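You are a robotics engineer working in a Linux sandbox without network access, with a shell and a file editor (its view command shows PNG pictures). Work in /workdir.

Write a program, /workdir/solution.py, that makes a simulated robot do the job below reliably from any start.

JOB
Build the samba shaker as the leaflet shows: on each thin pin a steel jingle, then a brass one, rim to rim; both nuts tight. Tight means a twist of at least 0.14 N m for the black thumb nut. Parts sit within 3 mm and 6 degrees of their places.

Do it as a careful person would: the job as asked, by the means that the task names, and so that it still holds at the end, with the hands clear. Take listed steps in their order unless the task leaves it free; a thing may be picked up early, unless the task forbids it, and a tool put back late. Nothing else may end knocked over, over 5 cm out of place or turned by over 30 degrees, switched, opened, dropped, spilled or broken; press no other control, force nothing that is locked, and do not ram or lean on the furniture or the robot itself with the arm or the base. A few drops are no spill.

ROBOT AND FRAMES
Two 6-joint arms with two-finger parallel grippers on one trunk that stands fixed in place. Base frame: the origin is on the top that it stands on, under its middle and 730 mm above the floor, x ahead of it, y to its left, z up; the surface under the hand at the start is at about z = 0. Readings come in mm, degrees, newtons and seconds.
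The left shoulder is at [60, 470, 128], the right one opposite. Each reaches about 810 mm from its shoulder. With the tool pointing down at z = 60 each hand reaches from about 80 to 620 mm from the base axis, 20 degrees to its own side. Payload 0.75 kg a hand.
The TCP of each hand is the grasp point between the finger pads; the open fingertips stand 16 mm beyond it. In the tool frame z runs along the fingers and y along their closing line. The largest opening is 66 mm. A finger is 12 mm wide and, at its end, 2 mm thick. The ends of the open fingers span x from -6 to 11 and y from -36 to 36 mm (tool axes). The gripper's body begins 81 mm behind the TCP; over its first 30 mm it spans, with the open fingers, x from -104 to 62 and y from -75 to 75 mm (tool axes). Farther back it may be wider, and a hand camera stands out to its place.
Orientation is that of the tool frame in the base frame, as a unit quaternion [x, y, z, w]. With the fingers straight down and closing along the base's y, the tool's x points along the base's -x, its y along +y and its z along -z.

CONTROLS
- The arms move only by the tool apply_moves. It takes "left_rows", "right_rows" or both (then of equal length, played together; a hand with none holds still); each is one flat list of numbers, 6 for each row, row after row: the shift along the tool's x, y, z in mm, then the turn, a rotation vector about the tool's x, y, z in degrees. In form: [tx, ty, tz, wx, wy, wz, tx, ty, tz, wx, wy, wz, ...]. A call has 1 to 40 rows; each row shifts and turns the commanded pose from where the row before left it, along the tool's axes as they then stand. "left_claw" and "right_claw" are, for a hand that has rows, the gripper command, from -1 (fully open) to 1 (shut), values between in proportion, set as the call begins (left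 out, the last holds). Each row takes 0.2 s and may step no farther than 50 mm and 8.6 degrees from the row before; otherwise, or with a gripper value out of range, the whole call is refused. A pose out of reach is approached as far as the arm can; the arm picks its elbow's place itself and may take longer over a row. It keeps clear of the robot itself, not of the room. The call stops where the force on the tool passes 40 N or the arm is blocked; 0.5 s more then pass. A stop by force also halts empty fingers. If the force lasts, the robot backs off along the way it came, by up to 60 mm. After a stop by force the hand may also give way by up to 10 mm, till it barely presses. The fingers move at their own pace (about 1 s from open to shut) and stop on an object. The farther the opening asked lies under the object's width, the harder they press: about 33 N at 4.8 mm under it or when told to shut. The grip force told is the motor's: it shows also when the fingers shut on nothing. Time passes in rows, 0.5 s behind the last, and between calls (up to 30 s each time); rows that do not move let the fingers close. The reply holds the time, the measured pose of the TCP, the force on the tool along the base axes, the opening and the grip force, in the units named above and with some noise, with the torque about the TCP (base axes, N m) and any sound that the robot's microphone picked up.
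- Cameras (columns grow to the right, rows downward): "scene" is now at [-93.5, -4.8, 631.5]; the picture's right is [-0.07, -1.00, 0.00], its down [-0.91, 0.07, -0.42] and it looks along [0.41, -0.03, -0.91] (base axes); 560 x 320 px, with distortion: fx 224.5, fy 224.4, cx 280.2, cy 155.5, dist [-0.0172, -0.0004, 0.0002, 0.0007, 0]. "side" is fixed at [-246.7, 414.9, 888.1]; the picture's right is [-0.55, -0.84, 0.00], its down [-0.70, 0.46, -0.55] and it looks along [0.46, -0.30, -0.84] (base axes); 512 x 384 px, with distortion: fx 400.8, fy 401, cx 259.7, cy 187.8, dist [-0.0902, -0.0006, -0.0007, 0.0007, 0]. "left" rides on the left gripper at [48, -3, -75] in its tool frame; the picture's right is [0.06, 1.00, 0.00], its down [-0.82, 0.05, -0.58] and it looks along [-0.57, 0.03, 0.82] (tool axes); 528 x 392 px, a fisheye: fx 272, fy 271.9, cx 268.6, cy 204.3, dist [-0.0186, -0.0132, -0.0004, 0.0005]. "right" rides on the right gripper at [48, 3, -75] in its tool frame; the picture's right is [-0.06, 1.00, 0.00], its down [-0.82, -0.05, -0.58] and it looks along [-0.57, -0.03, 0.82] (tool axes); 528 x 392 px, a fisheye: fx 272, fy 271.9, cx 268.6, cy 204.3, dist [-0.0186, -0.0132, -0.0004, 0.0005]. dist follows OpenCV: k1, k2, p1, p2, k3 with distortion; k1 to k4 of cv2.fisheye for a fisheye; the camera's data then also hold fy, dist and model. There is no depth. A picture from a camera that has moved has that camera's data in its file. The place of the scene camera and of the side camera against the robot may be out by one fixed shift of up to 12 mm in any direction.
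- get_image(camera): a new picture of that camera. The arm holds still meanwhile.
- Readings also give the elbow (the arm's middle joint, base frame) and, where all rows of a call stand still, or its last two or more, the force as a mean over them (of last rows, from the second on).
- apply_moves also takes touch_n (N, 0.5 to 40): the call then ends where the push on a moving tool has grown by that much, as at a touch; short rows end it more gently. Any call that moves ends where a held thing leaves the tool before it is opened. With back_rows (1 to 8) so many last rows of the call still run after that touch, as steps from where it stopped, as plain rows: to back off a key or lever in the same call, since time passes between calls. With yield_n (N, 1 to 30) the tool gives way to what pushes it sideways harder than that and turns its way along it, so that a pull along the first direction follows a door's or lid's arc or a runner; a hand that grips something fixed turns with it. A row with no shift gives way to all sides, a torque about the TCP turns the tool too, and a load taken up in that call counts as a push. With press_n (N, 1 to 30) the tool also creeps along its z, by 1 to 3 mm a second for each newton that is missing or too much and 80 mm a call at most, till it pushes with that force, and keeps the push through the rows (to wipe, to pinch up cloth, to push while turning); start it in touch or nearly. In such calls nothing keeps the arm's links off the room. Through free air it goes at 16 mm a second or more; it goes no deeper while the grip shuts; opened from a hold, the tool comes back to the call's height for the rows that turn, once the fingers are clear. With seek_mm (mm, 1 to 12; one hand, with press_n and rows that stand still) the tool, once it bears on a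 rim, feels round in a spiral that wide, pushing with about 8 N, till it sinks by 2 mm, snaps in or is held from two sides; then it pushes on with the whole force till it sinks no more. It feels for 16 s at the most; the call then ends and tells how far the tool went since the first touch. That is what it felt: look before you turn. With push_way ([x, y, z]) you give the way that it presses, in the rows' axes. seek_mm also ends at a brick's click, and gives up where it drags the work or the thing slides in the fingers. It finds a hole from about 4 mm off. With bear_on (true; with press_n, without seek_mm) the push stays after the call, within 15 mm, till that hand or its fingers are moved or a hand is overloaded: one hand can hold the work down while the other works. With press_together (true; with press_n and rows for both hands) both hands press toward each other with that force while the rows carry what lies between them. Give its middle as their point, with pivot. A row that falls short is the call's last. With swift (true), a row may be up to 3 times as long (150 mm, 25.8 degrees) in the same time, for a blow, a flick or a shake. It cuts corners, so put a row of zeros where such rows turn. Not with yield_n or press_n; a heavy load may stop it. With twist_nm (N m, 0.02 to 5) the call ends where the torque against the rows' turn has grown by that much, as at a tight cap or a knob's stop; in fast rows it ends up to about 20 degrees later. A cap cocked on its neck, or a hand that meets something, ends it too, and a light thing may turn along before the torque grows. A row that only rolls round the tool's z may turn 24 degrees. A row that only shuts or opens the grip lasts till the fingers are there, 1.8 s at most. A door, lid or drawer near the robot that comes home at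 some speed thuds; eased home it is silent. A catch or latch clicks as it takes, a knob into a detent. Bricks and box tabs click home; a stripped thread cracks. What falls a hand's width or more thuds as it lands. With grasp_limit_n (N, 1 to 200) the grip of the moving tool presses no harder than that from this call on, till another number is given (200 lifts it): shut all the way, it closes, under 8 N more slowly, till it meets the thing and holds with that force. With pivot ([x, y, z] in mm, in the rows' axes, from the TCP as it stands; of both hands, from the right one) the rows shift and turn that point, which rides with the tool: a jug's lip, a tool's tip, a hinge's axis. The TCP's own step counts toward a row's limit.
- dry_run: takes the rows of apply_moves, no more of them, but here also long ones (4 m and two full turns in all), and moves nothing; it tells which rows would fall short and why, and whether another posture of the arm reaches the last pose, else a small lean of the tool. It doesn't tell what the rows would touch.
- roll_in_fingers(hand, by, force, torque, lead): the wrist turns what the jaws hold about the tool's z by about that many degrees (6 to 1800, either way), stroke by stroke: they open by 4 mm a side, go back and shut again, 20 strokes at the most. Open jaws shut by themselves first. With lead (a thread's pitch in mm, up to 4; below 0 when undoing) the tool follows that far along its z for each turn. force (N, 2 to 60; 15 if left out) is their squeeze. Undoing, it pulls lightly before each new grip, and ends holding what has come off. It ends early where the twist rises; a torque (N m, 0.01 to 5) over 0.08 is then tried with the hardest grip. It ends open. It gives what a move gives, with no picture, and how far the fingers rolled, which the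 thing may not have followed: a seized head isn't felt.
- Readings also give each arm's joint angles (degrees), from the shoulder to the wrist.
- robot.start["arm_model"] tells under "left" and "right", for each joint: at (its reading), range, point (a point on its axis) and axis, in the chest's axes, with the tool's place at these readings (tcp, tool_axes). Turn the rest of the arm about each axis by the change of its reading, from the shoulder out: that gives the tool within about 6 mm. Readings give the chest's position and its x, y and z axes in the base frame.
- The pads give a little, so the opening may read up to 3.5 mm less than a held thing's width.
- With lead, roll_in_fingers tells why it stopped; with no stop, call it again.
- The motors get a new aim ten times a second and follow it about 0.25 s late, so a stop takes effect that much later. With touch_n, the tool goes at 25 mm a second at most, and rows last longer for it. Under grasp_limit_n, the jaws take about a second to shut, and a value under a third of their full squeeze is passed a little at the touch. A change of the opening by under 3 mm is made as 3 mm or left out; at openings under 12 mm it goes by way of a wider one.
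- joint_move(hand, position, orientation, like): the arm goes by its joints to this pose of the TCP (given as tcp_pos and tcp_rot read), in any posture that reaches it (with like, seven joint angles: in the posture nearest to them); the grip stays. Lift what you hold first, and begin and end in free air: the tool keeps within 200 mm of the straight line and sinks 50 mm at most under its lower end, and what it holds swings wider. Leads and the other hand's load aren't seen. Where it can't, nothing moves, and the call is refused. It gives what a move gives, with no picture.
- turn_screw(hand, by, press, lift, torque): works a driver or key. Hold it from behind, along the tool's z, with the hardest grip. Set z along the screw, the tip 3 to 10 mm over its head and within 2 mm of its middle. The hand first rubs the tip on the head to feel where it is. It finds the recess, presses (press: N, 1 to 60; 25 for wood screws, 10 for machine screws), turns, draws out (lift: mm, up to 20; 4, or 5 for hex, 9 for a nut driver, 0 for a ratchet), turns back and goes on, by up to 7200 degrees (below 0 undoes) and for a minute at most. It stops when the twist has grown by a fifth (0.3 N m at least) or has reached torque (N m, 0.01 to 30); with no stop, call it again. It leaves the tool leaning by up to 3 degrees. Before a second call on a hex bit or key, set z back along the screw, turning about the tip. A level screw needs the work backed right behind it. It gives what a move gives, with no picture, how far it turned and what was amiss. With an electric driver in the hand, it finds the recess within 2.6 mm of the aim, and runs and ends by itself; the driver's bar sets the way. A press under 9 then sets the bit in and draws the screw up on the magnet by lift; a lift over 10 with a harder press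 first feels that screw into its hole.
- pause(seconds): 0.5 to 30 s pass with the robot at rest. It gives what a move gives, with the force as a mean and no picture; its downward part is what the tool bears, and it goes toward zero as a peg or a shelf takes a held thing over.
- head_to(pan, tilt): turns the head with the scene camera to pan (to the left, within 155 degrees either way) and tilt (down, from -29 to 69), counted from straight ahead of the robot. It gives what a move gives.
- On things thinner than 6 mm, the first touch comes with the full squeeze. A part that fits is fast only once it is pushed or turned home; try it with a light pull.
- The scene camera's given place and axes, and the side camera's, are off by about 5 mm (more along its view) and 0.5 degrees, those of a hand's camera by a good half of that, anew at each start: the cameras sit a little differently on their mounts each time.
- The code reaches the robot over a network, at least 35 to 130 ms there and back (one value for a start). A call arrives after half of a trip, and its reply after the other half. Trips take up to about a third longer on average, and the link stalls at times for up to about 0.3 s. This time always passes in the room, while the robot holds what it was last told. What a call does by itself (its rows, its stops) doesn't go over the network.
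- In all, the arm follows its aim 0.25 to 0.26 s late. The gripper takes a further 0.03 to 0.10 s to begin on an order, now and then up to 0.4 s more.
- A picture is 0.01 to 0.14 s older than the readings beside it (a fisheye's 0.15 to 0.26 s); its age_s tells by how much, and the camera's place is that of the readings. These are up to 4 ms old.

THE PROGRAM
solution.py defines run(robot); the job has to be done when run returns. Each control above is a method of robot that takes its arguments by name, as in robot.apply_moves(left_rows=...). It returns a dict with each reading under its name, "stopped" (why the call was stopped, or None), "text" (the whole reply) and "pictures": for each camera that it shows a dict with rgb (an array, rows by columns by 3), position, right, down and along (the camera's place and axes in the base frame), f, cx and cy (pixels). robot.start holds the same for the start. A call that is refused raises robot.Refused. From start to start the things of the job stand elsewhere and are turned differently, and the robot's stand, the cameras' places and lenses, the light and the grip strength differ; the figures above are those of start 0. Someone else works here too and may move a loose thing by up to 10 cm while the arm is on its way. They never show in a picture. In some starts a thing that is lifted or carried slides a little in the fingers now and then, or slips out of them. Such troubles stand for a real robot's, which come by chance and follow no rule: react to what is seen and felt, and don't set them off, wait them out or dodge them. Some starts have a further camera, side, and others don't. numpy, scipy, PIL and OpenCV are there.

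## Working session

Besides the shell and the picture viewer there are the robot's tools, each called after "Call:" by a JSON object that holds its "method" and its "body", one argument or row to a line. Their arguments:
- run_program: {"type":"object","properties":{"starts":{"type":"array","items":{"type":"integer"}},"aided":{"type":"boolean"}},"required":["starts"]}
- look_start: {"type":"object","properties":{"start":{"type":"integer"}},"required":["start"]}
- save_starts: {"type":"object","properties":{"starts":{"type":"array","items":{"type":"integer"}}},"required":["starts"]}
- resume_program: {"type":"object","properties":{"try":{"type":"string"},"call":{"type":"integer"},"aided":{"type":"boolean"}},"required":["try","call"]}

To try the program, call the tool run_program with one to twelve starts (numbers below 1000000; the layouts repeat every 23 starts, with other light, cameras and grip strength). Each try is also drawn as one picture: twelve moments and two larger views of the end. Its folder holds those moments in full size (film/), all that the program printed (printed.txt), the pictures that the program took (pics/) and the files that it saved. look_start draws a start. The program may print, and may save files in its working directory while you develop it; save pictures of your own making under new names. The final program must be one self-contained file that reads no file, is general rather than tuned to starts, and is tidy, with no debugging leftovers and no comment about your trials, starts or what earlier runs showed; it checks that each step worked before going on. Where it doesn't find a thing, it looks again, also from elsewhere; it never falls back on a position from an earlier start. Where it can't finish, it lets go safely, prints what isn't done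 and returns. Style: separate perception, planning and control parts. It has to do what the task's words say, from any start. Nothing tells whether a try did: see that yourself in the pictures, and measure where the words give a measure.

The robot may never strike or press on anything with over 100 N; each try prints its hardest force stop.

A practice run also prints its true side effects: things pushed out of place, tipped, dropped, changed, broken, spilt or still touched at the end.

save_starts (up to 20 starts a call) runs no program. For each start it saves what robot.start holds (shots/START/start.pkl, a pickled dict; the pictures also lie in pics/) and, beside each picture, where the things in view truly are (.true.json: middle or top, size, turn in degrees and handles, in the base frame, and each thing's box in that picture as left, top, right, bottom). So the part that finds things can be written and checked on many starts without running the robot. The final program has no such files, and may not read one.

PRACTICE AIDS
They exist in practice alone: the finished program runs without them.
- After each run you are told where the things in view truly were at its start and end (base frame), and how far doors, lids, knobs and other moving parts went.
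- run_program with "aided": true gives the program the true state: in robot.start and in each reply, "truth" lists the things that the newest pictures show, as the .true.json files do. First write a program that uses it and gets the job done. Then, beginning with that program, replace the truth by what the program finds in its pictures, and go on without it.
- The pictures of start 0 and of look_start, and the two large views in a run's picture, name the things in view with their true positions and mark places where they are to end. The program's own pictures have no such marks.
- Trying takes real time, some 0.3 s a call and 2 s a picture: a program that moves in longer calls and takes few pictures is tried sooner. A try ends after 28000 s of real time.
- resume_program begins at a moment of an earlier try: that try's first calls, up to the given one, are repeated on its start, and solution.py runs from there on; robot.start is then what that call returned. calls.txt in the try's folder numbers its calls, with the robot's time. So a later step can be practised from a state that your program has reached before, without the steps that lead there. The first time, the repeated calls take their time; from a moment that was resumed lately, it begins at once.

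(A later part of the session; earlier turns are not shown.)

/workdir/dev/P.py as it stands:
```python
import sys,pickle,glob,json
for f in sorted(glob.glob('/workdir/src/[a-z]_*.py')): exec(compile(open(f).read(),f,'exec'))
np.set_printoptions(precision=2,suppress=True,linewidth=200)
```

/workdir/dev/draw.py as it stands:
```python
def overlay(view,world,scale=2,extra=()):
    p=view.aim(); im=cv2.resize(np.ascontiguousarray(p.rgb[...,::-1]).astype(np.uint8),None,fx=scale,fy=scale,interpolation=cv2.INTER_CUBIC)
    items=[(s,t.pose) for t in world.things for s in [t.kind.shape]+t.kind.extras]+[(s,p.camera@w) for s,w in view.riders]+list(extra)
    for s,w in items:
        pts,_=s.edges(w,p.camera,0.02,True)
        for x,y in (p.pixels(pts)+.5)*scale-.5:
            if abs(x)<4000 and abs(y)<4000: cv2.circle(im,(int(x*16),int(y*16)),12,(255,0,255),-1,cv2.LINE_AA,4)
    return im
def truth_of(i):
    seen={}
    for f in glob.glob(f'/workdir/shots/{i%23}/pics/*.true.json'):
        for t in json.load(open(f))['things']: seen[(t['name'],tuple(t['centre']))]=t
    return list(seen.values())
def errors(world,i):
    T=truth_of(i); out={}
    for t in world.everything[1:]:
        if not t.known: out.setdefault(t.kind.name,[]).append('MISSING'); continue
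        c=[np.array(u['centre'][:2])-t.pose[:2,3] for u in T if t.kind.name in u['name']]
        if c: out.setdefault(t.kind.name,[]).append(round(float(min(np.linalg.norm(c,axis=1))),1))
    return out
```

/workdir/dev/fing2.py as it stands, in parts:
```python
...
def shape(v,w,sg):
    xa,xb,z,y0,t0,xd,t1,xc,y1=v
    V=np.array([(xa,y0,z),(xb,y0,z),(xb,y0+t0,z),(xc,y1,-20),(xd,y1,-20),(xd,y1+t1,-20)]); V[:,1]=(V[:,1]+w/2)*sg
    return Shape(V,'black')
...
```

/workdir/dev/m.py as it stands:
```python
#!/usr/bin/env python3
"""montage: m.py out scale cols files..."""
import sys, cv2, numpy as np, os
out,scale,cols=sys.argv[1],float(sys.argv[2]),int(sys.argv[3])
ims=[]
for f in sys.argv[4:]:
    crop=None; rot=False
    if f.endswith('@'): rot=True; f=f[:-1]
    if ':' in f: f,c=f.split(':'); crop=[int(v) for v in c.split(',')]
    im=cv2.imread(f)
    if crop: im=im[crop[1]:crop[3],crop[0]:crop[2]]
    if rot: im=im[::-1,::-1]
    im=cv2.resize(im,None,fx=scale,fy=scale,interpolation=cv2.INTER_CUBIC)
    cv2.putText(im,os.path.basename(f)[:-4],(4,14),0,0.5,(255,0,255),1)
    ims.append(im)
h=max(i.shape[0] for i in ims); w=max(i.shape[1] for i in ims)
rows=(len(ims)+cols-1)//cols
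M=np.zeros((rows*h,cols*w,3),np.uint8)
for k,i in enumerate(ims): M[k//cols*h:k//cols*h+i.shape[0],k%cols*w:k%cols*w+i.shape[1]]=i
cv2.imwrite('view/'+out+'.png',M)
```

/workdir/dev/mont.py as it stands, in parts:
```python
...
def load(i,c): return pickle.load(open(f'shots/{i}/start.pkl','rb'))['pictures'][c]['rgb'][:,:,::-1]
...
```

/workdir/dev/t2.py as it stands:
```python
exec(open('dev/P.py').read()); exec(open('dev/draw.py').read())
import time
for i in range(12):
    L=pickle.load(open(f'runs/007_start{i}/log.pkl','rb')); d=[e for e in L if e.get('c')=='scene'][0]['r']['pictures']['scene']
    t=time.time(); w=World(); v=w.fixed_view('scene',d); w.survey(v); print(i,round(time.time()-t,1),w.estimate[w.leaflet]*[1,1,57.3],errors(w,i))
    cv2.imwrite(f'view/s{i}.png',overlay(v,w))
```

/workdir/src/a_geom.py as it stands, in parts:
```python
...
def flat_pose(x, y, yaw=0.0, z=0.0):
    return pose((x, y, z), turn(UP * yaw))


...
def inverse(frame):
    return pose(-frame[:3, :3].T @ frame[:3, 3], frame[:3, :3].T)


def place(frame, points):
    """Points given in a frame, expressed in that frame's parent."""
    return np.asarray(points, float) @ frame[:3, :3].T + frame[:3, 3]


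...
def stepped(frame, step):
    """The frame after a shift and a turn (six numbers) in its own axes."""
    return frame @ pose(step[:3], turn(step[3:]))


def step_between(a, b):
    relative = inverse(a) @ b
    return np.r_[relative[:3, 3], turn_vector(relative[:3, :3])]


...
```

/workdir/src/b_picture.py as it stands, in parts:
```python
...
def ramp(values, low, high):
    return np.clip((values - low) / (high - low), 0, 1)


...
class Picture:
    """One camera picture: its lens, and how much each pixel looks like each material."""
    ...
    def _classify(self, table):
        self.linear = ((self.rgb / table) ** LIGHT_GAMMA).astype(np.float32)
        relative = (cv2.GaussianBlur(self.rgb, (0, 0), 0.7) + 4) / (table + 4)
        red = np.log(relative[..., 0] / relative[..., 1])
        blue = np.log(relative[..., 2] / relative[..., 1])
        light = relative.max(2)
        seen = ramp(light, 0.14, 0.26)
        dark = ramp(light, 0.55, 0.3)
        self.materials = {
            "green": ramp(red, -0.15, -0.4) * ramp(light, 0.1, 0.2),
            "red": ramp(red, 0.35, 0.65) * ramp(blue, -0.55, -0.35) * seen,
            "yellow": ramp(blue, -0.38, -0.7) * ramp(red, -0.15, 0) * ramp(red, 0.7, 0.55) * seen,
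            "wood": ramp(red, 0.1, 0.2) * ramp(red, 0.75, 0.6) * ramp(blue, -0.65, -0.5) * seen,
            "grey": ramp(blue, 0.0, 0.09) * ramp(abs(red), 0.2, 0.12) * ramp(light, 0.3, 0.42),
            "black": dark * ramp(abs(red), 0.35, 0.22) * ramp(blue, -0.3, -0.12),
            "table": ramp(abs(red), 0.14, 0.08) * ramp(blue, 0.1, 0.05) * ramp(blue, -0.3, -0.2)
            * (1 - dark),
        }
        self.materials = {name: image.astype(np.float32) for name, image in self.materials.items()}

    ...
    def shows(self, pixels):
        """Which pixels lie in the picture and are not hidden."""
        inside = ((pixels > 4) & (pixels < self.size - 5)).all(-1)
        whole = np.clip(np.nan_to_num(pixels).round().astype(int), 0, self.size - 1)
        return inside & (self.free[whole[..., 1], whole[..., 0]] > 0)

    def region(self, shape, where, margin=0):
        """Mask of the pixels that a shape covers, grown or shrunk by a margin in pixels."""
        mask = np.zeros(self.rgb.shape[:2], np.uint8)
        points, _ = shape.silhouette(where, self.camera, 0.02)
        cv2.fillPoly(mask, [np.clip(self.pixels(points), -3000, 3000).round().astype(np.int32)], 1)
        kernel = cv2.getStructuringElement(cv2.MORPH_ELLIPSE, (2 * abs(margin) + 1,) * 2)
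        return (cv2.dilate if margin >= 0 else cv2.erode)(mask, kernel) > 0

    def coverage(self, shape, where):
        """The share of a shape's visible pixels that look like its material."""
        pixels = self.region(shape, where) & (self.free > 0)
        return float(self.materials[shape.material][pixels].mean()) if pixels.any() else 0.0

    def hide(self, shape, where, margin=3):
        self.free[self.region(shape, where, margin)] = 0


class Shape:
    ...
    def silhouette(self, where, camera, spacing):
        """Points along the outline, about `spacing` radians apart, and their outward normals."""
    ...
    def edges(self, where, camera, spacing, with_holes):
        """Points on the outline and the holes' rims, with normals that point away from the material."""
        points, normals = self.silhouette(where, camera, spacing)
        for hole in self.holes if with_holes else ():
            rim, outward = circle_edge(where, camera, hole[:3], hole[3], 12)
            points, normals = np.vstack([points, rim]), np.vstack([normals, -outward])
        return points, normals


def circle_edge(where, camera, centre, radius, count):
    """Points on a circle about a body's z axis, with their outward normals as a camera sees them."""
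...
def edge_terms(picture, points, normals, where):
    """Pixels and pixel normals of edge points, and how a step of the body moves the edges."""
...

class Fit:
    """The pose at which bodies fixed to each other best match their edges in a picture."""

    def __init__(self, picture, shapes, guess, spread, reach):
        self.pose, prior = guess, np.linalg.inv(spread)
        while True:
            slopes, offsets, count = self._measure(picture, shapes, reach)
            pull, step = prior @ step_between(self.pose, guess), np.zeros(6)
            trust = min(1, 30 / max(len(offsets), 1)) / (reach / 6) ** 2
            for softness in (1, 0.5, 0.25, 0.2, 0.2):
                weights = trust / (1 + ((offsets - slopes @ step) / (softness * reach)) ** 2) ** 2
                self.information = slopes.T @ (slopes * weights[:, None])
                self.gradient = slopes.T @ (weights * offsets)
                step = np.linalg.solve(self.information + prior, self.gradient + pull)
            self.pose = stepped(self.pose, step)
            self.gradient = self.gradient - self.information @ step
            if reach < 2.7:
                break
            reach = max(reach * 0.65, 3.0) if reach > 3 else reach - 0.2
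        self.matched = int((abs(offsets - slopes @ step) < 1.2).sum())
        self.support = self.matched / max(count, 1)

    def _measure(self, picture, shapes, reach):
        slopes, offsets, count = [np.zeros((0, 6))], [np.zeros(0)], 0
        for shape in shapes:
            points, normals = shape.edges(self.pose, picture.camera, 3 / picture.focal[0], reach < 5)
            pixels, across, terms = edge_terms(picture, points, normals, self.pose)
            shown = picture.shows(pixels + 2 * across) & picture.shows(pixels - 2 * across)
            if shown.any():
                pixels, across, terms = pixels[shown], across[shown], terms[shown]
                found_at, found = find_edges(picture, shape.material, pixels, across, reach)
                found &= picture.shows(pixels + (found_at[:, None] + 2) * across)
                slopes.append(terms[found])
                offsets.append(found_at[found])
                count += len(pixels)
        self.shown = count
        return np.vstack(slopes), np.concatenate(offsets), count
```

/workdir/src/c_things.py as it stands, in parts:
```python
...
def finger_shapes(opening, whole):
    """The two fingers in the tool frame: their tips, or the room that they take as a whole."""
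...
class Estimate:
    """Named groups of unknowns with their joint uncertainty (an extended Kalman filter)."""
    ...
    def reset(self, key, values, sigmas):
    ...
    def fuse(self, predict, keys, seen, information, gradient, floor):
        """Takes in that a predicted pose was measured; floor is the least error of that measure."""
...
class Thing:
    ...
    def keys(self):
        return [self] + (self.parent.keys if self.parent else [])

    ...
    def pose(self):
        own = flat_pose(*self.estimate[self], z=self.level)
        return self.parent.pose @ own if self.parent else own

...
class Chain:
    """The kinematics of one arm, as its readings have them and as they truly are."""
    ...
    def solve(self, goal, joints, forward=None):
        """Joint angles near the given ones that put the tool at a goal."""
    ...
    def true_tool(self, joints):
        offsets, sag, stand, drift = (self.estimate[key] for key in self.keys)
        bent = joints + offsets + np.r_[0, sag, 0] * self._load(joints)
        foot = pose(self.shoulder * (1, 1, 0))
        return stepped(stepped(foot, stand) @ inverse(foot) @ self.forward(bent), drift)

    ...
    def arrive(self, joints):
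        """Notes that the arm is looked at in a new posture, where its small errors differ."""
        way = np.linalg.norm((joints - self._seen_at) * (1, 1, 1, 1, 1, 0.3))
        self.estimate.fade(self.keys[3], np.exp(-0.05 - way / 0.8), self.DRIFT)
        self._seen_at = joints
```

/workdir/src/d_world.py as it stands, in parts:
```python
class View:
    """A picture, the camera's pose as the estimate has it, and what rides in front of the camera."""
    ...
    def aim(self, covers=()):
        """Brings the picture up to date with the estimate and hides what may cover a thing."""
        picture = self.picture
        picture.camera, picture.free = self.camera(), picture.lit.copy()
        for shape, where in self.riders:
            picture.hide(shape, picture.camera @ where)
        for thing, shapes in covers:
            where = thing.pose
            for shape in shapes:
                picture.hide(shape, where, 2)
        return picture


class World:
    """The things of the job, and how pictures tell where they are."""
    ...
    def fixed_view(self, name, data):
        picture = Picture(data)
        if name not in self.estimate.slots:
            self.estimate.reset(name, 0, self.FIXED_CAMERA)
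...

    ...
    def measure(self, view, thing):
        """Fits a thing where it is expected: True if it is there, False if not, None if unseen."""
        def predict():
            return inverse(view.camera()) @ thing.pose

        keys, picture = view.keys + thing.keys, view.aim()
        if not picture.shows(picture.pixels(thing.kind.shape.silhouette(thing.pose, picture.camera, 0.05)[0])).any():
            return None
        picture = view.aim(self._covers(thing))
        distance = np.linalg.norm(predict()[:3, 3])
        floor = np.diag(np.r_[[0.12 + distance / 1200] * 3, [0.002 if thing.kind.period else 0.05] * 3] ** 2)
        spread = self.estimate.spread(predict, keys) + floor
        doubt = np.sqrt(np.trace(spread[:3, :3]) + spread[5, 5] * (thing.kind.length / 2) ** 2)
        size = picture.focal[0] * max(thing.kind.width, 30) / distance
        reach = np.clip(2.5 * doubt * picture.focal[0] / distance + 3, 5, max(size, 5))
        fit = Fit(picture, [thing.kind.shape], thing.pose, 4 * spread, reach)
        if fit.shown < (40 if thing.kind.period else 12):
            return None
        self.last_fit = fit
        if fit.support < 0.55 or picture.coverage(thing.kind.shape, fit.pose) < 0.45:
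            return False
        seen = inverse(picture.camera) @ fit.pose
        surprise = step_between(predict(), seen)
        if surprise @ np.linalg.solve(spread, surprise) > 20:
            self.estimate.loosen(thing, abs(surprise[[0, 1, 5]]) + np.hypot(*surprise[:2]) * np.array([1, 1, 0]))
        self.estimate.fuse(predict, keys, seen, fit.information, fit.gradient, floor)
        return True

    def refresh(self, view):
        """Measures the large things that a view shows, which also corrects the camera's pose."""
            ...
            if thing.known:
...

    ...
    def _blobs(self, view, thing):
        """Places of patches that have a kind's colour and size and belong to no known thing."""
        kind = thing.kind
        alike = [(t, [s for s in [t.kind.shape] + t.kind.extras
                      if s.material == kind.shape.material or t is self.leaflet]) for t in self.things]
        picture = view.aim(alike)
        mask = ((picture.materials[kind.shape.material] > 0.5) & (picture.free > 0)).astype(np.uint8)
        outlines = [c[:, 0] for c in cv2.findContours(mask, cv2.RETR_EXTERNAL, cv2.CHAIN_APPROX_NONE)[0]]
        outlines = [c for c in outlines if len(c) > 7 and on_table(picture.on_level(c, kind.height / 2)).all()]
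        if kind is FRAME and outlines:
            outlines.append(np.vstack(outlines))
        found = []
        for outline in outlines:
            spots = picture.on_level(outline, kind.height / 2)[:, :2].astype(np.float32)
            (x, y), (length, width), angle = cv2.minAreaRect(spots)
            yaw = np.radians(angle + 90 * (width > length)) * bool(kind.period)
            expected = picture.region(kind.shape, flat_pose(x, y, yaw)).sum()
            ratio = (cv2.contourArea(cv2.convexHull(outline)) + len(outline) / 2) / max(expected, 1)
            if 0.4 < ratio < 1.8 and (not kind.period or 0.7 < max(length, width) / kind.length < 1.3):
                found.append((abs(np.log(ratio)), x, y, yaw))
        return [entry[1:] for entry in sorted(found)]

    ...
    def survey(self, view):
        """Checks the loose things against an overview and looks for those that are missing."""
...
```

```bash
cd /workdir; python3 - <<'E'
s=open('/workdir/src/b_picture.py').read()
s=s.replace('''"red": ramp(red, 0.35, 0.65) * ramp(blue, -0.55, -0.35) * seen,''','''"red": ramp(red + blue, 0.15, 0.45) * ramp(red, 0.15, 0.35) * seen,''')
s=s.replace('''"wood": ramp(red, 0.1, 0.2) * ramp(red, 0.75, 0.6) * ramp(blue, -0.65, -0.5) * seen,''','''"wood": ramp(red, 0.08, 0.2) * ramp(red + blue, 0.35, 0.2) * ramp(red + blue, -0.3, -0.12) * seen,''')
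s=s.replace('''        for hole in self.holes if with_holes else ():
            rim, outward = circle_edge(where, camera, hole[:3], hole[3], 12)
            points, normals = np.vstack([points, rim]), np.vstack([normals, -outward])
''','''        for hole in self.holes if with_holes else ():
            sight = place(where, hole[:3]) - camera[:3, 3]
            if hole[3] * abs(sight @ where[:3, 2]) / (sight @ sight) > 1.1 * spacing:
                rim, outward = circle_edge(where, camera, hole[:3], hole[3], 12)
                points, normals = np.vstack([points, rim]), np.vstack([normals, -outward])
''')
open('/workdir/src/b_picture.py','w').write(s)
s=open('/workdir/src/d_world.py').read()
s=s.replace("if fit.shown < (40 if thing.kind.period else 12):","if fit.shown < (24 if thing.kind.period else 12):").replace("fit.support < 0.55 or picture.coverage(thing.kind.shape, fit.pose) < 0.45","fit.support < 0.5 or picture.coverage(thing.kind.shape, fit.pose) < 0.33")
open('/workdir/src/d_world.py','w').write(s)
E
python3 dev/t2.py
```

```text
0 0.4 [412.   -60.   -90.01] {'frame': [9.5], 'rail': [9.6], 'steel jingle': [11.5, 11.5, 10.4, 10.5], 'brass jingle': [7.6, 8.1, 7.2, 7.7], 'spacer': [11.7, 9.4, 8.1], 'thumb nut': [10.5, 9.9]}
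1 0.4 [ 536.   -150.    -90.01] {'frame': [17.2], 'peg board': [18.7, 544.0], 'rail': [18.1], 'steel jingle': [18.7, 18.4, 19.1, 18.8], 'brass jingle': [19.5, 19.4, 20.1, 20.0], 'spacer': [16.9, 14.0, 15.0], 'thumb nut': [20.4, 18.3]}
2 0.3 [460.   -65.   -94.01] {'frame': [1.5], 'peg board': [565.3, 5.4], 'rail': [3.1], 'steel jingle': [5.8, 6.2, 4.6, 4.7], 'brass jingle': [4.1, 3.5, 3.9, 4.3], 'spacer': [4.5, 2.2, 3.1], 'thumb nut': [2.6, 2.4]}
3 0.4 [508.    60.   -86.01] {'frame': [4.6], 'peg board': [2.9, 476.8], 'rail': [1.1], 'steel jingle': [5.2, 5.5, 5.7, 5.9], 'brass jingle': [2.5, 2.2, 2.5, 2.4], 'spacer': [3.4, 4.0, 4.4], 'thumb nut': [4.7, 1.7]}
4 0.3 [560.    20.   -86.01] {'frame': [17.5], 'peg board': [576.2, 19.9], 'rail': [17.6], 'steel jingle': [19.9, 19.8, 19.9, 19.9], 'brass jingle': [14.9, 14.5, 14.6, 15.2], 'spacer': [19.5, 16.5, 18.6], 'thumb nut': [16.2, 15.6]}
5 0.4 [ 524.   -120.    -90.01] {'frame': [16.2], 'peg board': [496.4, 18.3], 'rail': [19.6], 'steel jingle': [18.2, 17.7, 18.0, 17.8], 'brass jingle': [21.3, 21.2, 21.5, 21.4], 'spacer': [17.8, 14.5, 18.7], 'thumb nut': [16.5, 15.4]}
6 0.4 [ 484.   -140.    -86.01] {'frame': [11.6], 'peg board': [521.9, 12.2], 'rail': [8.6], 'steel jingle': [12.6, 12.0, 12.5, 12.0], 'brass jingle': [14.5, 14.4, 14.0, 13.8], 'spacer': [11.4, 9.1, 8.3], 'thumb nut': [9.6, 11.0]}
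7 0.4 [ 496.   -175.    -82.01] {'frame': [12.8], 'peg board': [536.7, 15.3], 'rail': [13.1], 'steel jingle': [15.9, 15.3, 15.4, 14.9], 'brass jingle': [13.6, 13.2, 14.5, 14.1], 'spacer': [10.3, 9.6, 11.5], 'thumb nut': [11.6, 9.1]}
8 0.4 [ 489.33 -203.33  -86.01] {'frame': [10.0], 'peg board': [503.1, 12.1], 'rail': [6.9], 'steel jingle': [11.5, 11.9, 11.7, 12.2], 'brass jingle': [8.6, 8.4, 8.4, 8.2], 'spacer': [6.8, 10.5, 15.3], 'thumb nut': [8.1, 7.9]}
9 0.4 [484.    30.   -94.01] {'frame': [14.0], 'peg board': [596.2, 19.6], 'rail': [14.4], 'steel jingle': [19.6, 19.0, 19.3, 19.6], 'brass jingle': [13.0, 11.1, 13.5, 11.8], 'spacer': [10.8, 12.3, 15.8], 'thumb nut': [861.2, 10.3]}
10 0.4 [540.    10.   -90.01] {'frame': [4.9], 'peg board': [547.3, 9.4], 'rail': [4.7], 'steel jingle': [10.1, 10.1, 10.1, 10.1], 'brass jingle': [8.3, 7.5, 9.4, 8.9], 'spacer': [6.9, 2.7, 2.6], 'thumb nut': [3.9, 8.3]}
11 0.4 [564.    20.   -86.01] {'frame': [13.1], 'peg board': [13.6, 566.6], 'rail': [14.6], 'steel jingle': [14.8, 13.6, 15.6, 14.3], 'brass jingle': [13.9, 13.6, 13.6, 13.3], 'spacer': [10.1, 13.4, 11.2], 'thumb nut': [12.2, 10.1]}
```

```bash
cd /workdir; python3 - <<'E'
s=open('/workdir/src/d_world.py').read()
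s=s.replace('''            if 0.4 < ratio < 1.8 and (not kind.period or 0.7 < max(length, width) / kind.length < 1.3):
''','''            if kind.period:
                plausible = 0.7 < max(length, width) / kind.length < 1.3
            else:
                plausible = picture.backdrop(kind.shape, flat_pose(x, y)) > 0.4
            if plausible and 0.4 < ratio < 1.8:
''')
s+='''

class HandEye:
    """The camera on one hand: its views of the table, of the fingers and of what they hold."""

    MOUNT = np.r_[2.5, 2.5, 2.5, np.radians([0.35, 0.35, 0.35])]

    def __init__(self, estimate, chain, side, reading, data):
        self.estimate, self.chain, self.key = estimate, chain, (side, "mount")
        self.told_mount = inverse(reading) @ Picture(data).told
        estimate.reset(self.key, 0, self.MOUNT)

    def mount(self):
        return stepped(self.told_mount, self.estimate[self.key])

    def view(self, data, joints, opening):
        picture = Picture(data)
        joints = self.chain.solve(picture.told @ inverse(self.told_mount), joints)
        self.chain.arrive(joints)
        fingers = [(shape, inverse(self.mount())) for shape in finger_shapes(opening, True)]
        return View(picture, lambda: self.chain.true_tool(joints) @ self.mount(),
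                    self.chain.keys + [self.key], fingers)

    def measure_fingers(self, view, opening):
        """Learns from the fingertips' outlines where the camera sits on the hand."""
        def predict():
            return inverse(self.mount())

        picture = view.picture
        picture.camera, picture.free = self.mount(), picture.lit.copy()
        floor = np.diag(np.r_[0.25, 0.25, 0.35, [0.004] * 3] ** 2)
        spread = self.estimate.spread(predict, [self.key]) + floor
        fit = Fit(picture, finger_shapes(opening, False), np.eye(4), spread, 20)
        if fit.support > 0.5:
            self.estimate.fuse(predict, [self.key], predict() @ fit.pose, fit.information, fit.gradient, floor)
        return fit.support > 0.5

    def measure_load(self, view, shape, hold, sigmas, opening):
        """The fit of a held part, in the tool frame, starting from how it is thought to be held."""
        picture = view.picture
        picture.camera, picture.free = self.mount(), picture.lit.copy()
        for finger in finger_shapes(opening, True):
            picture.hide(finger, np.eye(4), 2)
        return Fit(picture, [shape], hold, np.diag(np.square(sigmas)), 18)
'''
open('/workdir/src/d_world.py','w').write(s)
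s=open('/workdir/src/b_picture.py').read()
s=s.replace('''    def hide(self, shape, where, margin=3):
''','''    def backdrop(self, shape, where):
        """The share of the pixels round a shape that look like the bare table."""
        ring = self.region(shape, where, 6) & ~self.region(shape, where, 3) & (self.free > 0)
        return float(self.materials["table"][ring].mean()) if ring.any() else 0.0

    def hide(self, shape, where, margin=3):
''')
open('/workdir/src/b_picture.py','w').write(s)
E
cat > dev/t4.py <<'E'
exec(open('dev/P.py').read()); exec(open('dev/draw.py').read())
import time
run=sys.argv[1]; L=pickle.load(open(run+'/log.pkl','rb')); st=L[0]['r']; i=int(run.split('start')[1])
rd=lambda r,h:pose(r[h+'_tcp_pos'],Rotation.from_quat(r[h+'_tcp_rot']).as_matrix())
w=World(); C={h:Chain(w.estimate,st,h) for h in('left','right')}; E={h:HandEye(w.estimate,C[h],h,rd(st,h),st['pictures'][h]) for h in C}
m0=World.measure; out=[]
def m(self,view,thing):
    self.last_fit=None; p0=thing.pose.copy(); r=m0(self,view,thing); f=self.last_fit
    if r is not None: out.append('%s%s %.2f/%d %s'%(thing.kind.name[:5],'' if r else '!!!',f.support,f.shown,np.round(step_between(p0,f.pose)[:3],1)))
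    return r
World.measure=m
n=0
for e in L:
    if e['kind']!='pic': continue
    h=e['c']; d=e['r']['pictures'][h]; out.clear(); t=time.time()
    if h in('scene','side'): v=w.fixed_view(h,d); w.survey(v); print(h,errors(w,i)); continue
    r=e['last']; v=E[h].view(d,np.radians(r[h+'_joint angles'])[Chain.JOINTS],r[h+'_grip_width'])
    if n%26<2: print('fingers',E[h].measure_fingers(v,r[h+'_grip_width']),w.estimate[E[h].key][:3])
    w.refresh(v); 
    for t_ in w.parts[1:]: w.measure(v,t_)
    if n%26<4 or n%26>22: print(n,h,'%.1f'%(time.time()-t),' | '.join(out)[:330])
    if n%13==0: cv2.imwrite(f'view/h{n//13}.png',overlay(v,w,1.5))
    n+=1
print(errors(w,i))
for h in C: print([np.round(w.estimate[k]*np.where(abs(w.estimate[k])<.15,57.3,1),2) for k in C[h].keys[:3]+[E[h].key]])
E
python3 dev/t4.py runs/005_start1; python3 dev/m.py m1 1 2 view/h0.png view/h1.png view/h2.png view/h3.png
```

```text
scene {'frame': [15.6], 'peg board': [16.2, 540.9], 'rail': [16.2], 'steel jingle': [16.2, 15.7, 16.5, 16.0], 'brass jingle': [18.6, 18.4, 19.2, 19.0], 'spacer': [13.3, 16.7, 14.2], 'thumb nut': [20.8, 18.0]}
side {'frame': [16.4], 'peg board': [18.1, 539.8], 'rail': [17.2], 'steel jingle': [18.2, 18.1, 18.2, 18.1], 'brass jingle': [18.1, 18.0, 18.8, 18.5], 'spacer': [13.8, 'MISSING', 14.6], 'thumb nut': [21.4, 18.6]}
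fingers True [ 0.8  -0.86  2.88]
0 left 0.4 frame 0.71/31 [ -5.1 -15.2   3.6] | rail 0.98/81 [  1.4   0.4 -11. ] | peg b 0.98/66 [2.4 2.9 0.7] | steel 0.91/43 [-0.2  2.6  0.2] | steel 0.91/23 [0.4 1.7 0. ] | steel 1.00/33 [ 1.1 -0.8 -0.9] | brass!!! 0.53/15 [ 0.1  0.1 -0.6]
fingers True [ 0.62 -0.99  2.9 ]
1 left 0.6 frame 0.94/124 [6.6 0.5 0.7] | rail 0.98/103 [-2.5  3.4  2.5] | peg b 1.00/32 [ 1.3 -6.9 -4.3] | peg b 0.97/34 [-3.  3.  1.] | steel 0.92/26 [-0.5 -0.1 -3. ] | brass!!! 0.71/24 [-1.   1.4  0.6] | brass 0.88/24 [0.3 0.2 0.1] | brass 0.71/24 [-1.   0.9  0.1] | brass 0.88/24 [ 0.3 -1.3 -1.6] | space 1.00/24 [ 2.3 -1.8 -1.8] | space
2 left 0.7 frame 0.86/72 [-0.4 -4.3 -2.7] | rail 0.68/98 [ 1.3  0.2 -3.4] | peg b 0.86/111 [3.9 6.9 2.2] | peg b 0.96/28 [-0.1 -0.5  2.5] | steel 0.88/49 [-0.1 -0.8 -0.3] | steel 0.78/60 [ 2.5 -0.5 -0.6] | steel 0.94/17 [-1.3 -0.3 -0.3] | steel 0.83/54 [-1.   0.6  0.1] | brass!!! 0.71/24 [-0.1  0.2  0.4] | brass!!! 0.42/24 [-0.3 -0.9  0.6]
3 left 0.4 frame 0.97/102 [ 4.5 -1.6  1.5] | rail 0.98/122 [ 0.1 -2.2  0.3] | peg b 0.96/82 [-0.7 -3.2 -1.7] | steel 0.96/26 [ 0.2  1.3 -0.2] | steel 0.96/50 [ 0.2 -1.7 -0.5] | steel 0.97/32 [ 0.  -0.8 -0.5] | brass!!! 0.83/24 [-0.6  1.7  0.6] | brass 0.79/24 [-0.4  0.   0.4]
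23 left 0.3 frame 0.99/127 [1.2 0.7 0.9] | rail 0.96/104 [-1.5  1.9  1.1] | peg b 1.00/45 [-0.3 -2.2 -1.9] | steel 0.67/33 [-0.4 -0.7 -1. ] | steel 0.96/26 [ 0.5 -0.9 -0.1] | space 1.00/31 [ 0.5  0.1 -0.5]
24 left 0.5 frame 0.90/142 [-0.2 -0.4  0.1] | rail 0.99/73 [ 0.7  0.9 -2.6] | peg b 0.95/43 [ 1.3 -0.3  0.4] | steel 0.90/30 [-0.4  0.4 -0.4] | brass!!! 0.50/24 [-0.6 -0.7  2.1] | brass!!! 0.42/24 [ 1.   0.2 -3. ] | space 1.00/24 [-0.7  0.2  0.5] | space 0.96/24 [ 0.6 -0.9  0.8] | space 1.00/24 [-0.7 -0.3  0.4] | thumb 0.83/24 [ 0.9 -0.6  1
25 left 0.4 frame 0.90/72 [-2.5  2.1  2.8] | rail 0.90/78 [ 1.2 -0.8 -0.7] | peg b 1.00/48 [-1.3 -0.8 -0.4] | steel 0.84/32 [-0.4  0.  -0.2] | steel 0.83/18 [-0.3  0.9 -0.5] | steel 0.96/26 [ 0.2 -0.7  0.3] | brass!!! 0.45/20 [ 0.2  0.1 -1.1] | brass!!! 0.58/24 [-0.   0.3 -0.3] | space 1.00/28 [ 0.2 -0.4 -0.4]
fingers True [ 1.9  -0.6   2.06]
26 right 0.5 frame!!! 0.24/105 [ 1.6 -4.1 15. ] | rail 0.99/98 [-12.   -8.4  -3.3] | peg b 0.95/37 [-1.2 -0.8 -3.9] | peg b 0.92/61 [ 1.  -6.2 -5.7] | steel 0.62/24 [ 1.7 -0.7 -1.7] | steel 0.67/24 [-0.2  0.4  1.8] | steel 0.69/13 [-0.   0.1  0.2] | steel 0.67/24 [ 0.2 -0.1 -0.2] | brass 0.97/32 [-1.  -0.1  0. ] | brass 0.88/33 [-4.7 -0.2  0
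fingers True [ 1.89 -0.66  2.05]
27 right 0.3 frame!!! 0.47/83 [-0.1  5.8 -4.2] | rail 0.94/192 [2.2 2.3 5.5] | peg b 0.98/57 [ 0.8 -1.1 -2.6] | steel 0.75/24 [ 0.3 -0.5 -2. ] | steel 0.83/24 [-0.2  0.3  0.9] | steel 0.92/24 [ 1.1 -0.8 -0.4] | steel 1.00/24 [ 0.6 -0.1  0.3]
28 right 0.4 frame 0.86/93 [4.  2.5 3. ] | rail 0.99/142 [-3.5  2.1 -2.3] | peg b 0.94/50 [ 0.6 -3.3 -5.3] | peg b 1.00/56 [-1.9  2.  -1.3] | steel 0.50/24 [ 0.2 -0.2 -1.2] | steel 0.76/21 [ 0.1 -0.1  1.4] | steel 0.67/24 [ 0.4 -0.5  0.1] | steel 0.54/24 [-0.4  0.2  0.6] | brass 0.91/47 [-1.8  0.2  0.3] | thumb 0.88/33 [ 0.9 -0.7 -0.6]
29 right 0.4 frame 0.66/67 [0.5 4.  2. ] | rail 0.89/132 [ 3.2 -2.6  2.9] | peg b 0.96/46 [ 5.3  1.9 -0.9] | peg b 0.93/92 [ 1.4 -1.6 -1.1] | steel 0.62/24 [-1.9 -0.6 -1.4] | steel 0.62/24 [0.7 0.3 0.8] | steel 0.83/24 [ 2.9 -2.1 -0.9] | steel 0.71/24 [ 1.1 -0.5  0.2] | brass 0.98/46 [-0.1 -0.4  0.2] | brass 0.54/37 [-1.4 -0.4 -0. ] | thumb!
49 right 0.4 frame 0.87/141 [0.1 1.1 1.2] | rail 0.99/110 [-0.4  1.   0.9] | peg b 0.97/40 [-0.1  1.1 -0.8] | steel 0.73/30 [-1.   1.6 -0.3] | steel 0.96/25 [-1.   2.5 -0.5] | steel 0.94/16 [-0.2  0.3 -0.1] | space 1.00/18 [ 0.8  0.3 -0.4] | space 1.00/33 [ 0.8 -0.8 -0.1]
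50 right 0.4 frame 0.86/174 [-0.8  1.3  0.5] | rail 0.98/126 [-0.4  1.1  0.5] | peg b 0.96/25 [-0.3  0.6 -0.4] | space 1.00/30 [ 1.2 -0.5 -0.2] | thumb 0.88/24 [-0.2  0.1 -0.3]
51 right 0.4 frame 0.83/156 [-0.1 -0.4  1.2] | rail 1.00/126 [-0.  -0.2 -0.2] | peg b 1.00/41 [-0.3  0.1  0.1] | steel 0.88/24 [ 0.7 -1.  -0.8] | steel 0.92/24 [-0.3  0.2  0.1] | steel 1.00/24 [0.4 0.2 0.5] | space 1.00/24 [ 0.1  0.4 -0.2]
{'frame': [5.9], 'peg board': [3.8, 545.6], 'rail': [2.7], 'steel jingle': [8.5, 3.8, 6.8, 4.6], 'brass jingle': [1.4, 1.5, 1.4, 1.3], 'spacer': [0.5, 'MISSING', 1.2], 'thumb nut': [2.5, 1.2]}
[array([ 0.33, -0.59, -0.67, -0.79,  0.25,  0.27]), array([ 0.1 ,  0.21, -0.32,  0.06]), array([-2.65, -0.15, -1.5 ,  0.03,  0.75,  0.  ]), array([ 0.32, -0.88,  3.2 , -0.23,  0.36, -0.1 ])]
[array([-0.43, -0.53,  0.46,  0.9 , -0.79, -2.87]), array([ 0.41, -0.02, -0.28, -0.09]), array([-2.11,  1.07,  0.92, -0.03,  0.06,  0.  ]), array([ 1.99, -0.69,  2.12, -0.31,  0.17,  0.01])]
```

View /workdir/view/m1.png

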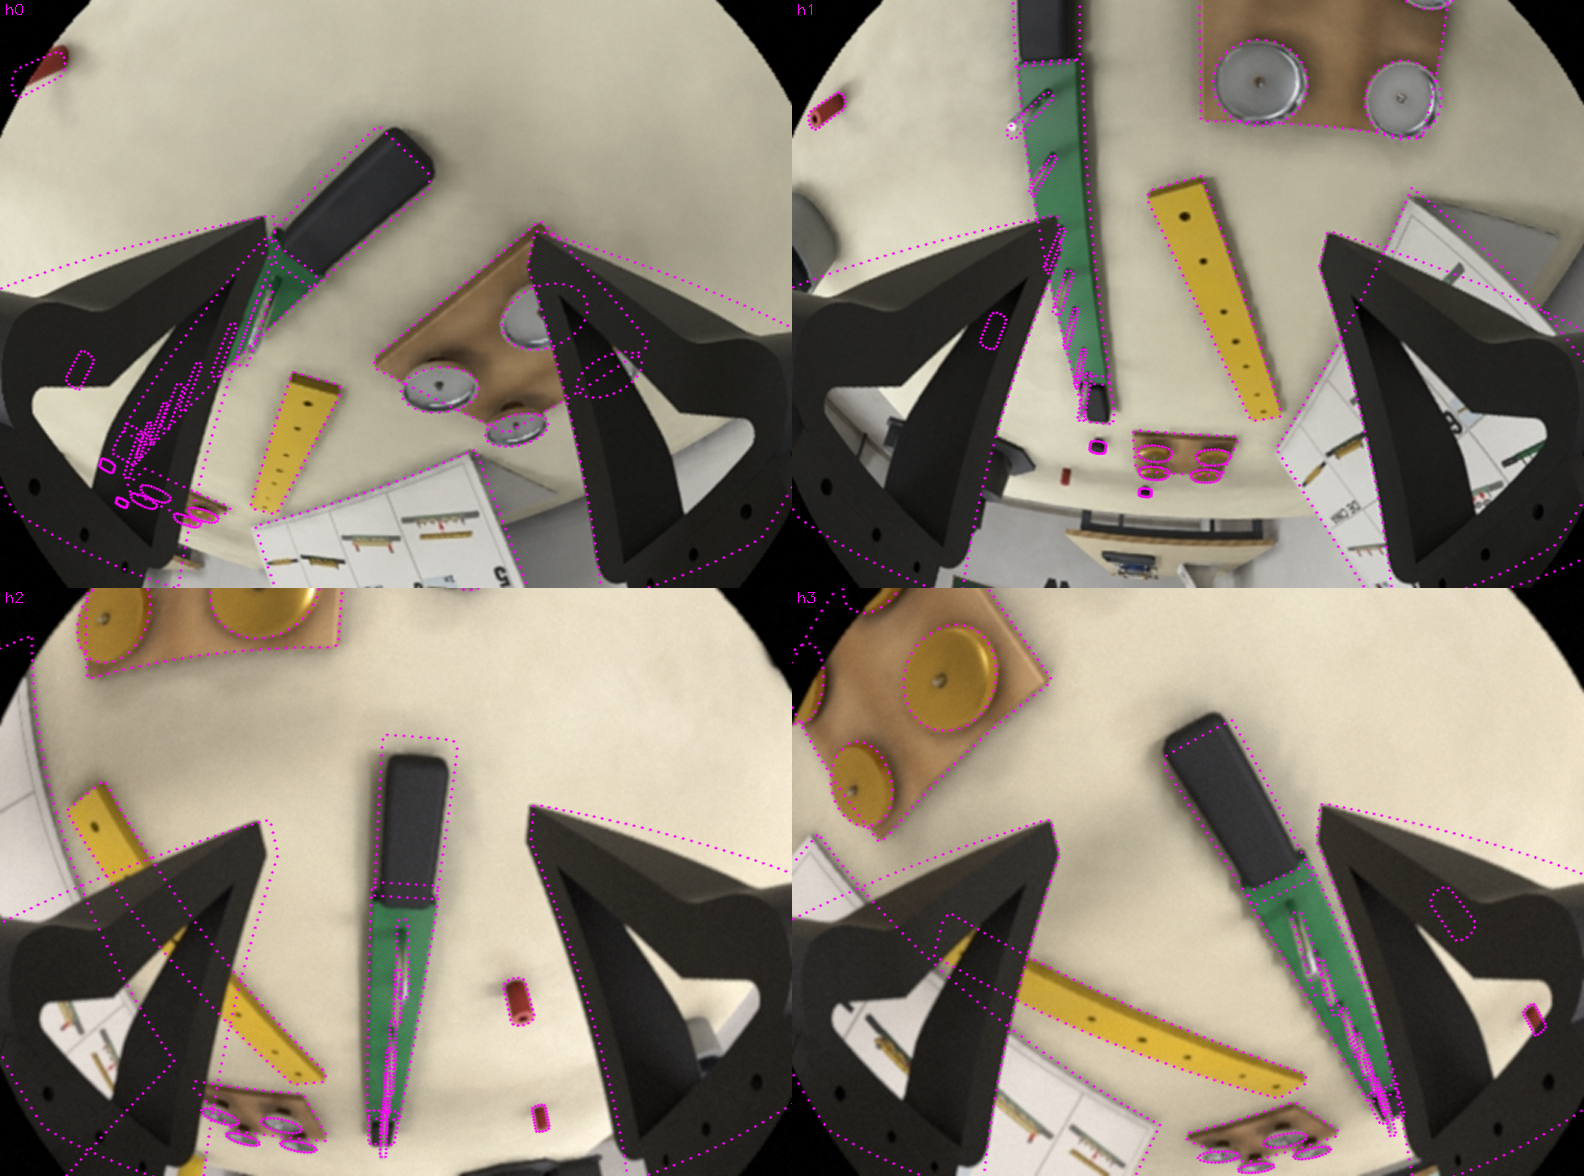

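```bash
cd /workdir; cat > dev/t4.py <<'E'
exec(open('dev/P.py').read()); exec(open('dev/draw.py').read())
import time
rd=lambda r,h:pose(r[h+'_tcp_pos'],Rotation.from_quat(r[h+'_tcp_rot']).as_matrix())
m0=World.measure; f0=Estimate.fuse; out=[]; S=[]
def fu(self,predict,keys,seen,A,b,floor):
    sp=self.spread(predict,keys)+floor; W=np.linalg.inv(np.linalg.inv(A+1e-6*np.eye(6))+sp); e=step_between(seen,predict())-np.linalg.solve(A+np.linalg.inv(sp)*.01,b); S.append(e@W@e)
    f0(self,predict,keys,seen,A,b,floor)
Estimate.fuse=fu
def m(self,view,thing):
    self.last_fit=None; p0=thing.pose.copy(); r=m0(self,view,thing); f=self.last_fit
    if r is not None:
        p=view.picture; pts,nr=thing.kind.shape.silhouette(f.pose,p.camera,.02); px,ac,T=edge_terms(p,pts,nr,f.pose); k=p.shows(px); e=(T@step_between(f.pose,p0))[k]
        out.append('%s%s %.2f %.1fpx chi%.0f'%(thing.kind.name[:3],'' if r else '!!!',f.support,np.sqrt((e**2).mean()),S[-1] if r else -1))
    return r
World.measure=m
for run in sys.argv[1:]:
  L=pickle.load(open(run+'/log.pkl','rb')); st=L[0]['r']; i=int(run.split('start')[1])
  w=World(); C={h:Chain(w.estimate,st,h) for h in('left','right')}; E={h:HandEye(w.estimate,C[h],h,rd(st,h),st['pictures'][h]) for h in C}
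  n=0
  for e in L:
    if e['kind']!='pic': continue
    h=e['c']; d=e['r']['pictures'][h]; out.clear(); t=time.time()
    if h=='side': continue
    if h=='scene': v=w.fixed_view(h,d); w.survey(v); continue
    r=e['last']; v=E[h].view(d,np.radians(r[h+'_joint angles'])[Chain.JOINTS],r[h+'_grip_width'])
    if n%26<1: E[h].measure_fingers(v,r[h+'_grip_width'])
    w.refresh(v)
    if n%26<5 or n%4==0: print(n,h,' | '.join(out)[:330])
    n+=1
  print(errors(w,i))
E
python3 - <<'E'
s=open('/workdir/src/d_world.py').read()
s=s.replace('''        for shape, where in self.riders:
            picture.hide(shape, picture.camera @ where)
''','''        for shape, where in self.riders:
            picture.hide(shape, where())
''')
s=s.replace('''        fingers = [(shape, inverse(self.mount())) for shape in finger_shapes(opening, True)]
''','''        fingers = [(shape, lambda: self.chain.true_tool(joints)) for shape in finger_shapes(opening, True)]
''')
open('/workdir/src/d_world.py','w').write(s)
s=open('/workdir/dev/draw.py').read().replace("[(s,p.camera@w) for s,w in view.riders]","[(s,w()) for s,w in view.riders]")
open('/workdir/dev/draw.py','w').write(s)
E
python3 dev/t4.py runs/005_start1
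```

```text
0 left fra 0.67 13.0px chi2 | rai 0.98 3.7px chi18 | peg 1.00 2.7px chi15
1 left fra 0.92 1.8px chi11 | rai 0.98 1.8px chi5 | peg 1.00 4.4px chi1 | peg 0.97 1.2px chi9
2 left fra 0.88 3.8px chi12 | rai 0.92 1.2px chi16 | peg 0.83 8.8px chi3 | peg 1.00 2.1px chi14
3 left fra 0.97 3.7px chi5 | rai 0.98 2.3px chi13 | peg 0.95 3.0px chi16
4 left fra 0.85 0.7px chi3 | rai 0.98 1.0px chi4 | peg 0.94 0.9px chi8 | peg 0.94 0.2px chi1
8 left fra 0.73 0.8px chi9 | rai 0.73 0.4px chi5 | peg 0.88 1.9px chi14 | peg 0.96 0.5px chi3
12 left fra 0.96 2.0px chi9 | rai 0.93 0.4px chi8 | peg 0.99 0.4px chi3
16 left fra 0.95 1.1px chi8 | rai 0.97 0.7px chi14 | peg 1.00 1.3px chi9 | peg 0.94 0.5px chi2
20 left fra 0.95 0.7px chi6 | rai 0.78 1.7px chi16 | peg 1.00 0.7px chi2 | peg 0.97 0.6px chi3
24 left fra 0.90 0.6px chi5 | rai 0.99 1.9px chi22 | peg 0.95 1.5px chi14
26 right fra!!! 0.22 9.6px chi-1 | rai 0.99 5.5px chi3 | peg 0.95 1.7px chi10 | peg 0.96 3.5px chi13
27 right fra 0.60 6.0px chi1 | rai 0.98 1.2px chi17 | peg 1.00 0.4px chi2
28 right fra 0.78 4.1px chi12 | rai 1.00 3.2px chi3 | peg 0.90 2.5px chi9 | peg 0.98 4.7px chi6
29 right fra 0.76 1.1px chi8 | rai 0.90 3.3px chi18 | peg 0.98 1.3px chi17 | peg 0.92 2.7px chi8
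30 right fra 0.94 3.3px chi2 | rai 0.99 0.5px chi6 | peg 1.00 0.2px chi0 | peg 1.00 2.8px chi3
32 right fra 0.90 0.3px chi4 | rai 1.00 0.3px chi7 | peg 0.98 0.2px chi1 | peg 0.94 0.4px chi2
36 right fra 0.91 0.6px chi6 | rai 0.98 0.8px chi8 | peg 0.96 0.1px chi1 | peg 0.77 1.3px chi6
40 right rai 0.99 0.5px chi9 | peg 0.96 0.4px chi2 | peg 0.96 0.9px chi7
44 right fra 0.96 1.8px chi9 | rai 0.99 0.5px chi11
48 right fra 0.96 0.7px chi13 | rai 1.00 0.2px chi6 | peg 1.00 0.4px chi3 | peg 1.00 0.2px chi0
{'frame': [2.7], 'peg board': [2.3, 540.0], 'rail': [1.4], 'steel jingle': [3.0, 2.3, 3.3, 2.7], 'brass jingle': [5.5, 5.7, 5.3, 5.6], 'spacer': [3.9, 2.4, 3.7], 'thumb nut': [5.0, 0.9]}
```

```bash
cd /workdir; python3 - <<'E'
s=open('/workdir/src/b_picture.py').read()
a=s.index('class Fit:'); b=s.index('    def _measure(')
s=s[:a]+'''class Fit:
    """The pose at which bodies fixed to each other best match their edges in a picture.

    All edges may be seen a little too far out or in; that is the seventh unknown."""

    SWELL = 0.3

    def __init__(self, picture, shapes, guess, spread, reach):
        self.pose, prior = guess, np.linalg.inv(spread)
        for reach in [reach] + [r for r in (60, 40, 28, 19, 13, 9, 6, 4) if r < reach] + [3, 3]:
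            slopes, offsets = self._measure(picture, shapes, reach)
            slopes = np.c_[slopes, np.ones(len(offsets))]
            pull, misses = prior @ step_between(self.pose, guess), offsets
            trust = min(1, 16 / max(len(offsets), 1)) / (0.25 + reach / 12) ** 2
            for softness in (1, 0.5, 0.3, 0.25):
                weights = trust / (1 + (misses / (softness * reach)) ** 2) ** 2
                normal = slopes.T @ (slopes * weights[:, None]) + np.diag([0] * 6 + [self.SWELL ** -2])
                gradient, coupling = slopes.T @ (weights * offsets), normal[:6, 6] / normal[6, 6]
                self.information = normal[:6, :6] - np.outer(coupling, normal[6, :6])
                self.gradient = gradient[:6] - coupling * gradient[6]
                step = np.linalg.solve(self.information + prior, self.gradient + pull)
                misses = offsets - slopes @ np.r_[step, gradient[6] / normal[6, 6] - coupling @ step]
            self.pose = stepped(self.pose, step)
            self.gradient = self.gradient - self.information @ step
        self.support = (abs(misses) < 1.2).sum() / max(self.shown, 1)

'''+s[b:]
s=s.replace("return np.vstack(slopes), np.concatenate(offsets), count","return np.vstack(slopes), np.concatenate(offsets)")
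open('/workdir/src/b_picture.py','w').write(s)
E
python3 dev/t4.py runs/005_start1 runs/005_start10 | cut -c1-150
```

```text
0 left fra 0.71 8.4px chi1 | rai 0.99 4.7px chi16 | peg 0.99 2.3px chi5
1 left fra 0.95 1.6px chi7 | rai 0.97 1.4px chi13 | peg 0.97 3.2px chi1 | peg 0.97 0.9px chi3
2 left fra 0.88 2.2px chi5 | rai 0.93 0.8px chi10 | peg 0.82 6.7px chi3 | peg 1.00 0.8px chi3
3 left fra 0.96 2.8px chi2 | rai 0.98 1.9px chi8 | peg 0.96 2.6px chi3
4 left fra 0.87 0.6px chi2 | rai 0.98 1.0px chi4 | peg 0.94 0.9px chi5 | peg 1.00 0.1px chi0
8 left fra 0.73 0.5px chi4 | rai 0.92 0.7px chi7 | peg 0.92 1.8px chi9 | peg 0.96 0.3px chi1
12 left fra 0.98 1.2px chi7 | rai 0.93 0.5px chi4 | peg 1.00 0.8px chi5
16 left fra 0.99 0.5px chi2 | rai 0.98 0.2px chi1 | peg 1.00 1.1px chi6 | peg 0.97 0.3px chi2
20 left fra 0.97 0.2px chi1 | rai 0.69 1.1px chi5 | peg 1.00 0.9px chi5 | peg 0.97 0.3px chi2
24 left fra 0.89 0.3px chi1 | rai 0.97 1.1px chi11 | peg 0.95 1.2px chi8
26 right fra 0.85 9.5px chi11 | rai 0.99 3.5px chi2 | peg 0.95 1.7px chi7 | peg 0.78 12.6px chi1
27 right fra 0.78 2.9px chi15 | rai 0.99 2.7px chi8 | peg 0.98 1.2px chi13
28 right fra 0.86 1.7px chi8 | rai 0.99 1.8px chi7 | peg 0.90 0.8px chi9 | peg 1.00 3.3px chi13
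29 right fra 0.66 3.7px chi1 | rai 0.98 1.1px chi8 | peg 1.00 0.3px chi6 | peg 0.93 1.5px chi5
30 right fra 0.86 7.1px chi2 | rai 0.99 0.7px chi5 | peg 0.97 1.1px chi13 | peg 1.00 2.5px chi16
32 right fra 0.75 1.0px chi3 | rai 1.00 0.3px chi1 | peg 0.96 0.6px chi5 | peg 0.93 0.4px chi1
36 right fra 0.97 0.8px chi3 | rai 0.99 0.2px chi2 | peg 0.98 0.3px chi3 | peg 0.81 3.0px chi12
40 right rai 1.00 0.2px chi1 | peg 0.98 0.4px chi2 | peg 0.96 0.6px chi2
44 right fra 0.87 0.6px chi3 | rai 0.99 0.4px chi4
48 right fra 0.98 0.4px chi3 | rai 1.00 0.1px chi1 | peg 1.00 0.5px chi4 | peg 1.00 0.7px chi2
{'frame': [1.4], 'peg board': [2.1, 546.1], 'rail': [1.6], 'steel jingle': [1.8, 2.5, 1.3, 1.9], 'brass jingle': [1.1, 0.9, 1.1, 1.0], 'spacer': [0.8,
0 left rai 1.00 1.7px chi1 | peg 0.84 0.5px chi0 | peg 1.00 0.6px chi0
1 left fra 0.92 1.0px chi4 | rai 0.90 1.5px chi4 | peg 1.00 0.1px chi0 | peg 0.98 0.6px chi1
2 left fra 0.98 1.1px chi1 | rai 1.00 1.3px chi7 | peg 0.98 0.8px chi2
3 left fra 0.99 1.0px chi5 | peg 0.93 0.8px chi3
4 left fra 0.98 0.2px chi3 | rai 0.89 0.7px chi1 | peg 0.82 0.3px chi1
8 left fra 0.90 1.0px chi10 | rai 0.94 0.4px chi2 | peg 0.91 0.9px chi4
12 left fra 1.00 0.9px chi10 | rai 1.00 0.5px chi5 | peg 0.98 0.9px chi5
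16 left fra 0.81 0.5px chi3 | rai 0.93 0.8px chi3 | peg 0.98 0.5px chi3
20 left fra 0.78 0.6px chi3 | rai 0.95 0.4px chi1 | peg 1.00 0.1px chi0 | peg 0.99 0.2px chi1
24 left fra 0.97 0.5px chi1 | rai 0.98 0.7px chi9 | peg 0.94 0.4px chi1 | peg 0.96 0.3px chi1
26 right fra 0.90 13.8px chi12 | rai 0.90 2.1px chi3 | peg 0.93 5.1px chi1 | peg 0.95 2.0px chi3
27 right fra 0.82 3.5px chi17 | rai 0.81 7.0px chi2
28 right fra 0.92 2.9px chi6 | rai 1.00 3.6px chi18 | peg 1.00 2.0px chi15 | peg 0.98 1.8px chi9
29 right fra 0.97 1.3px chi8 | rai 0.99 0.8px chi5 | peg 0.99 1.9px chi12
30 right fra 0.99 0.7px chi3 | rai 1.00 0.9px chi4 | peg 0.99 1.1px chi7
32 right fra 0.95 1.1px chi4 | rai 0.92 0.2px chi1 | peg 1.00 0.6px chi3
36 right fra 0.84 0.9px chi1 | rai 0.99 0.8px chi4 | peg 1.00 0.1px chi0 | peg 0.96 0.3px chi1
40 right fra 0.88 1.2px chi12 | rai 0.92 0.6px chi6 | peg 0.97 1.0px chi6
44 right fra 0.88 3.2px chi2 | rai 1.00 0.7px chi4 | peg 1.00 0.3px chi1 | peg 0.98 0.3px chi1
48 right fra 0.87 1.8px chi2 | rai 0.99 0.6px chi4 | peg 0.97 0.2px chi1
{'frame': [2.8], 'peg board': [546.2, 0.8], 'rail': [2.7], 'steel jingle': [0.3, 1.3, 0.9, 1.5], 'brass jingle': [4.2, 4.5, 5.0, 4.5], 'spacer': [6.0,
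```

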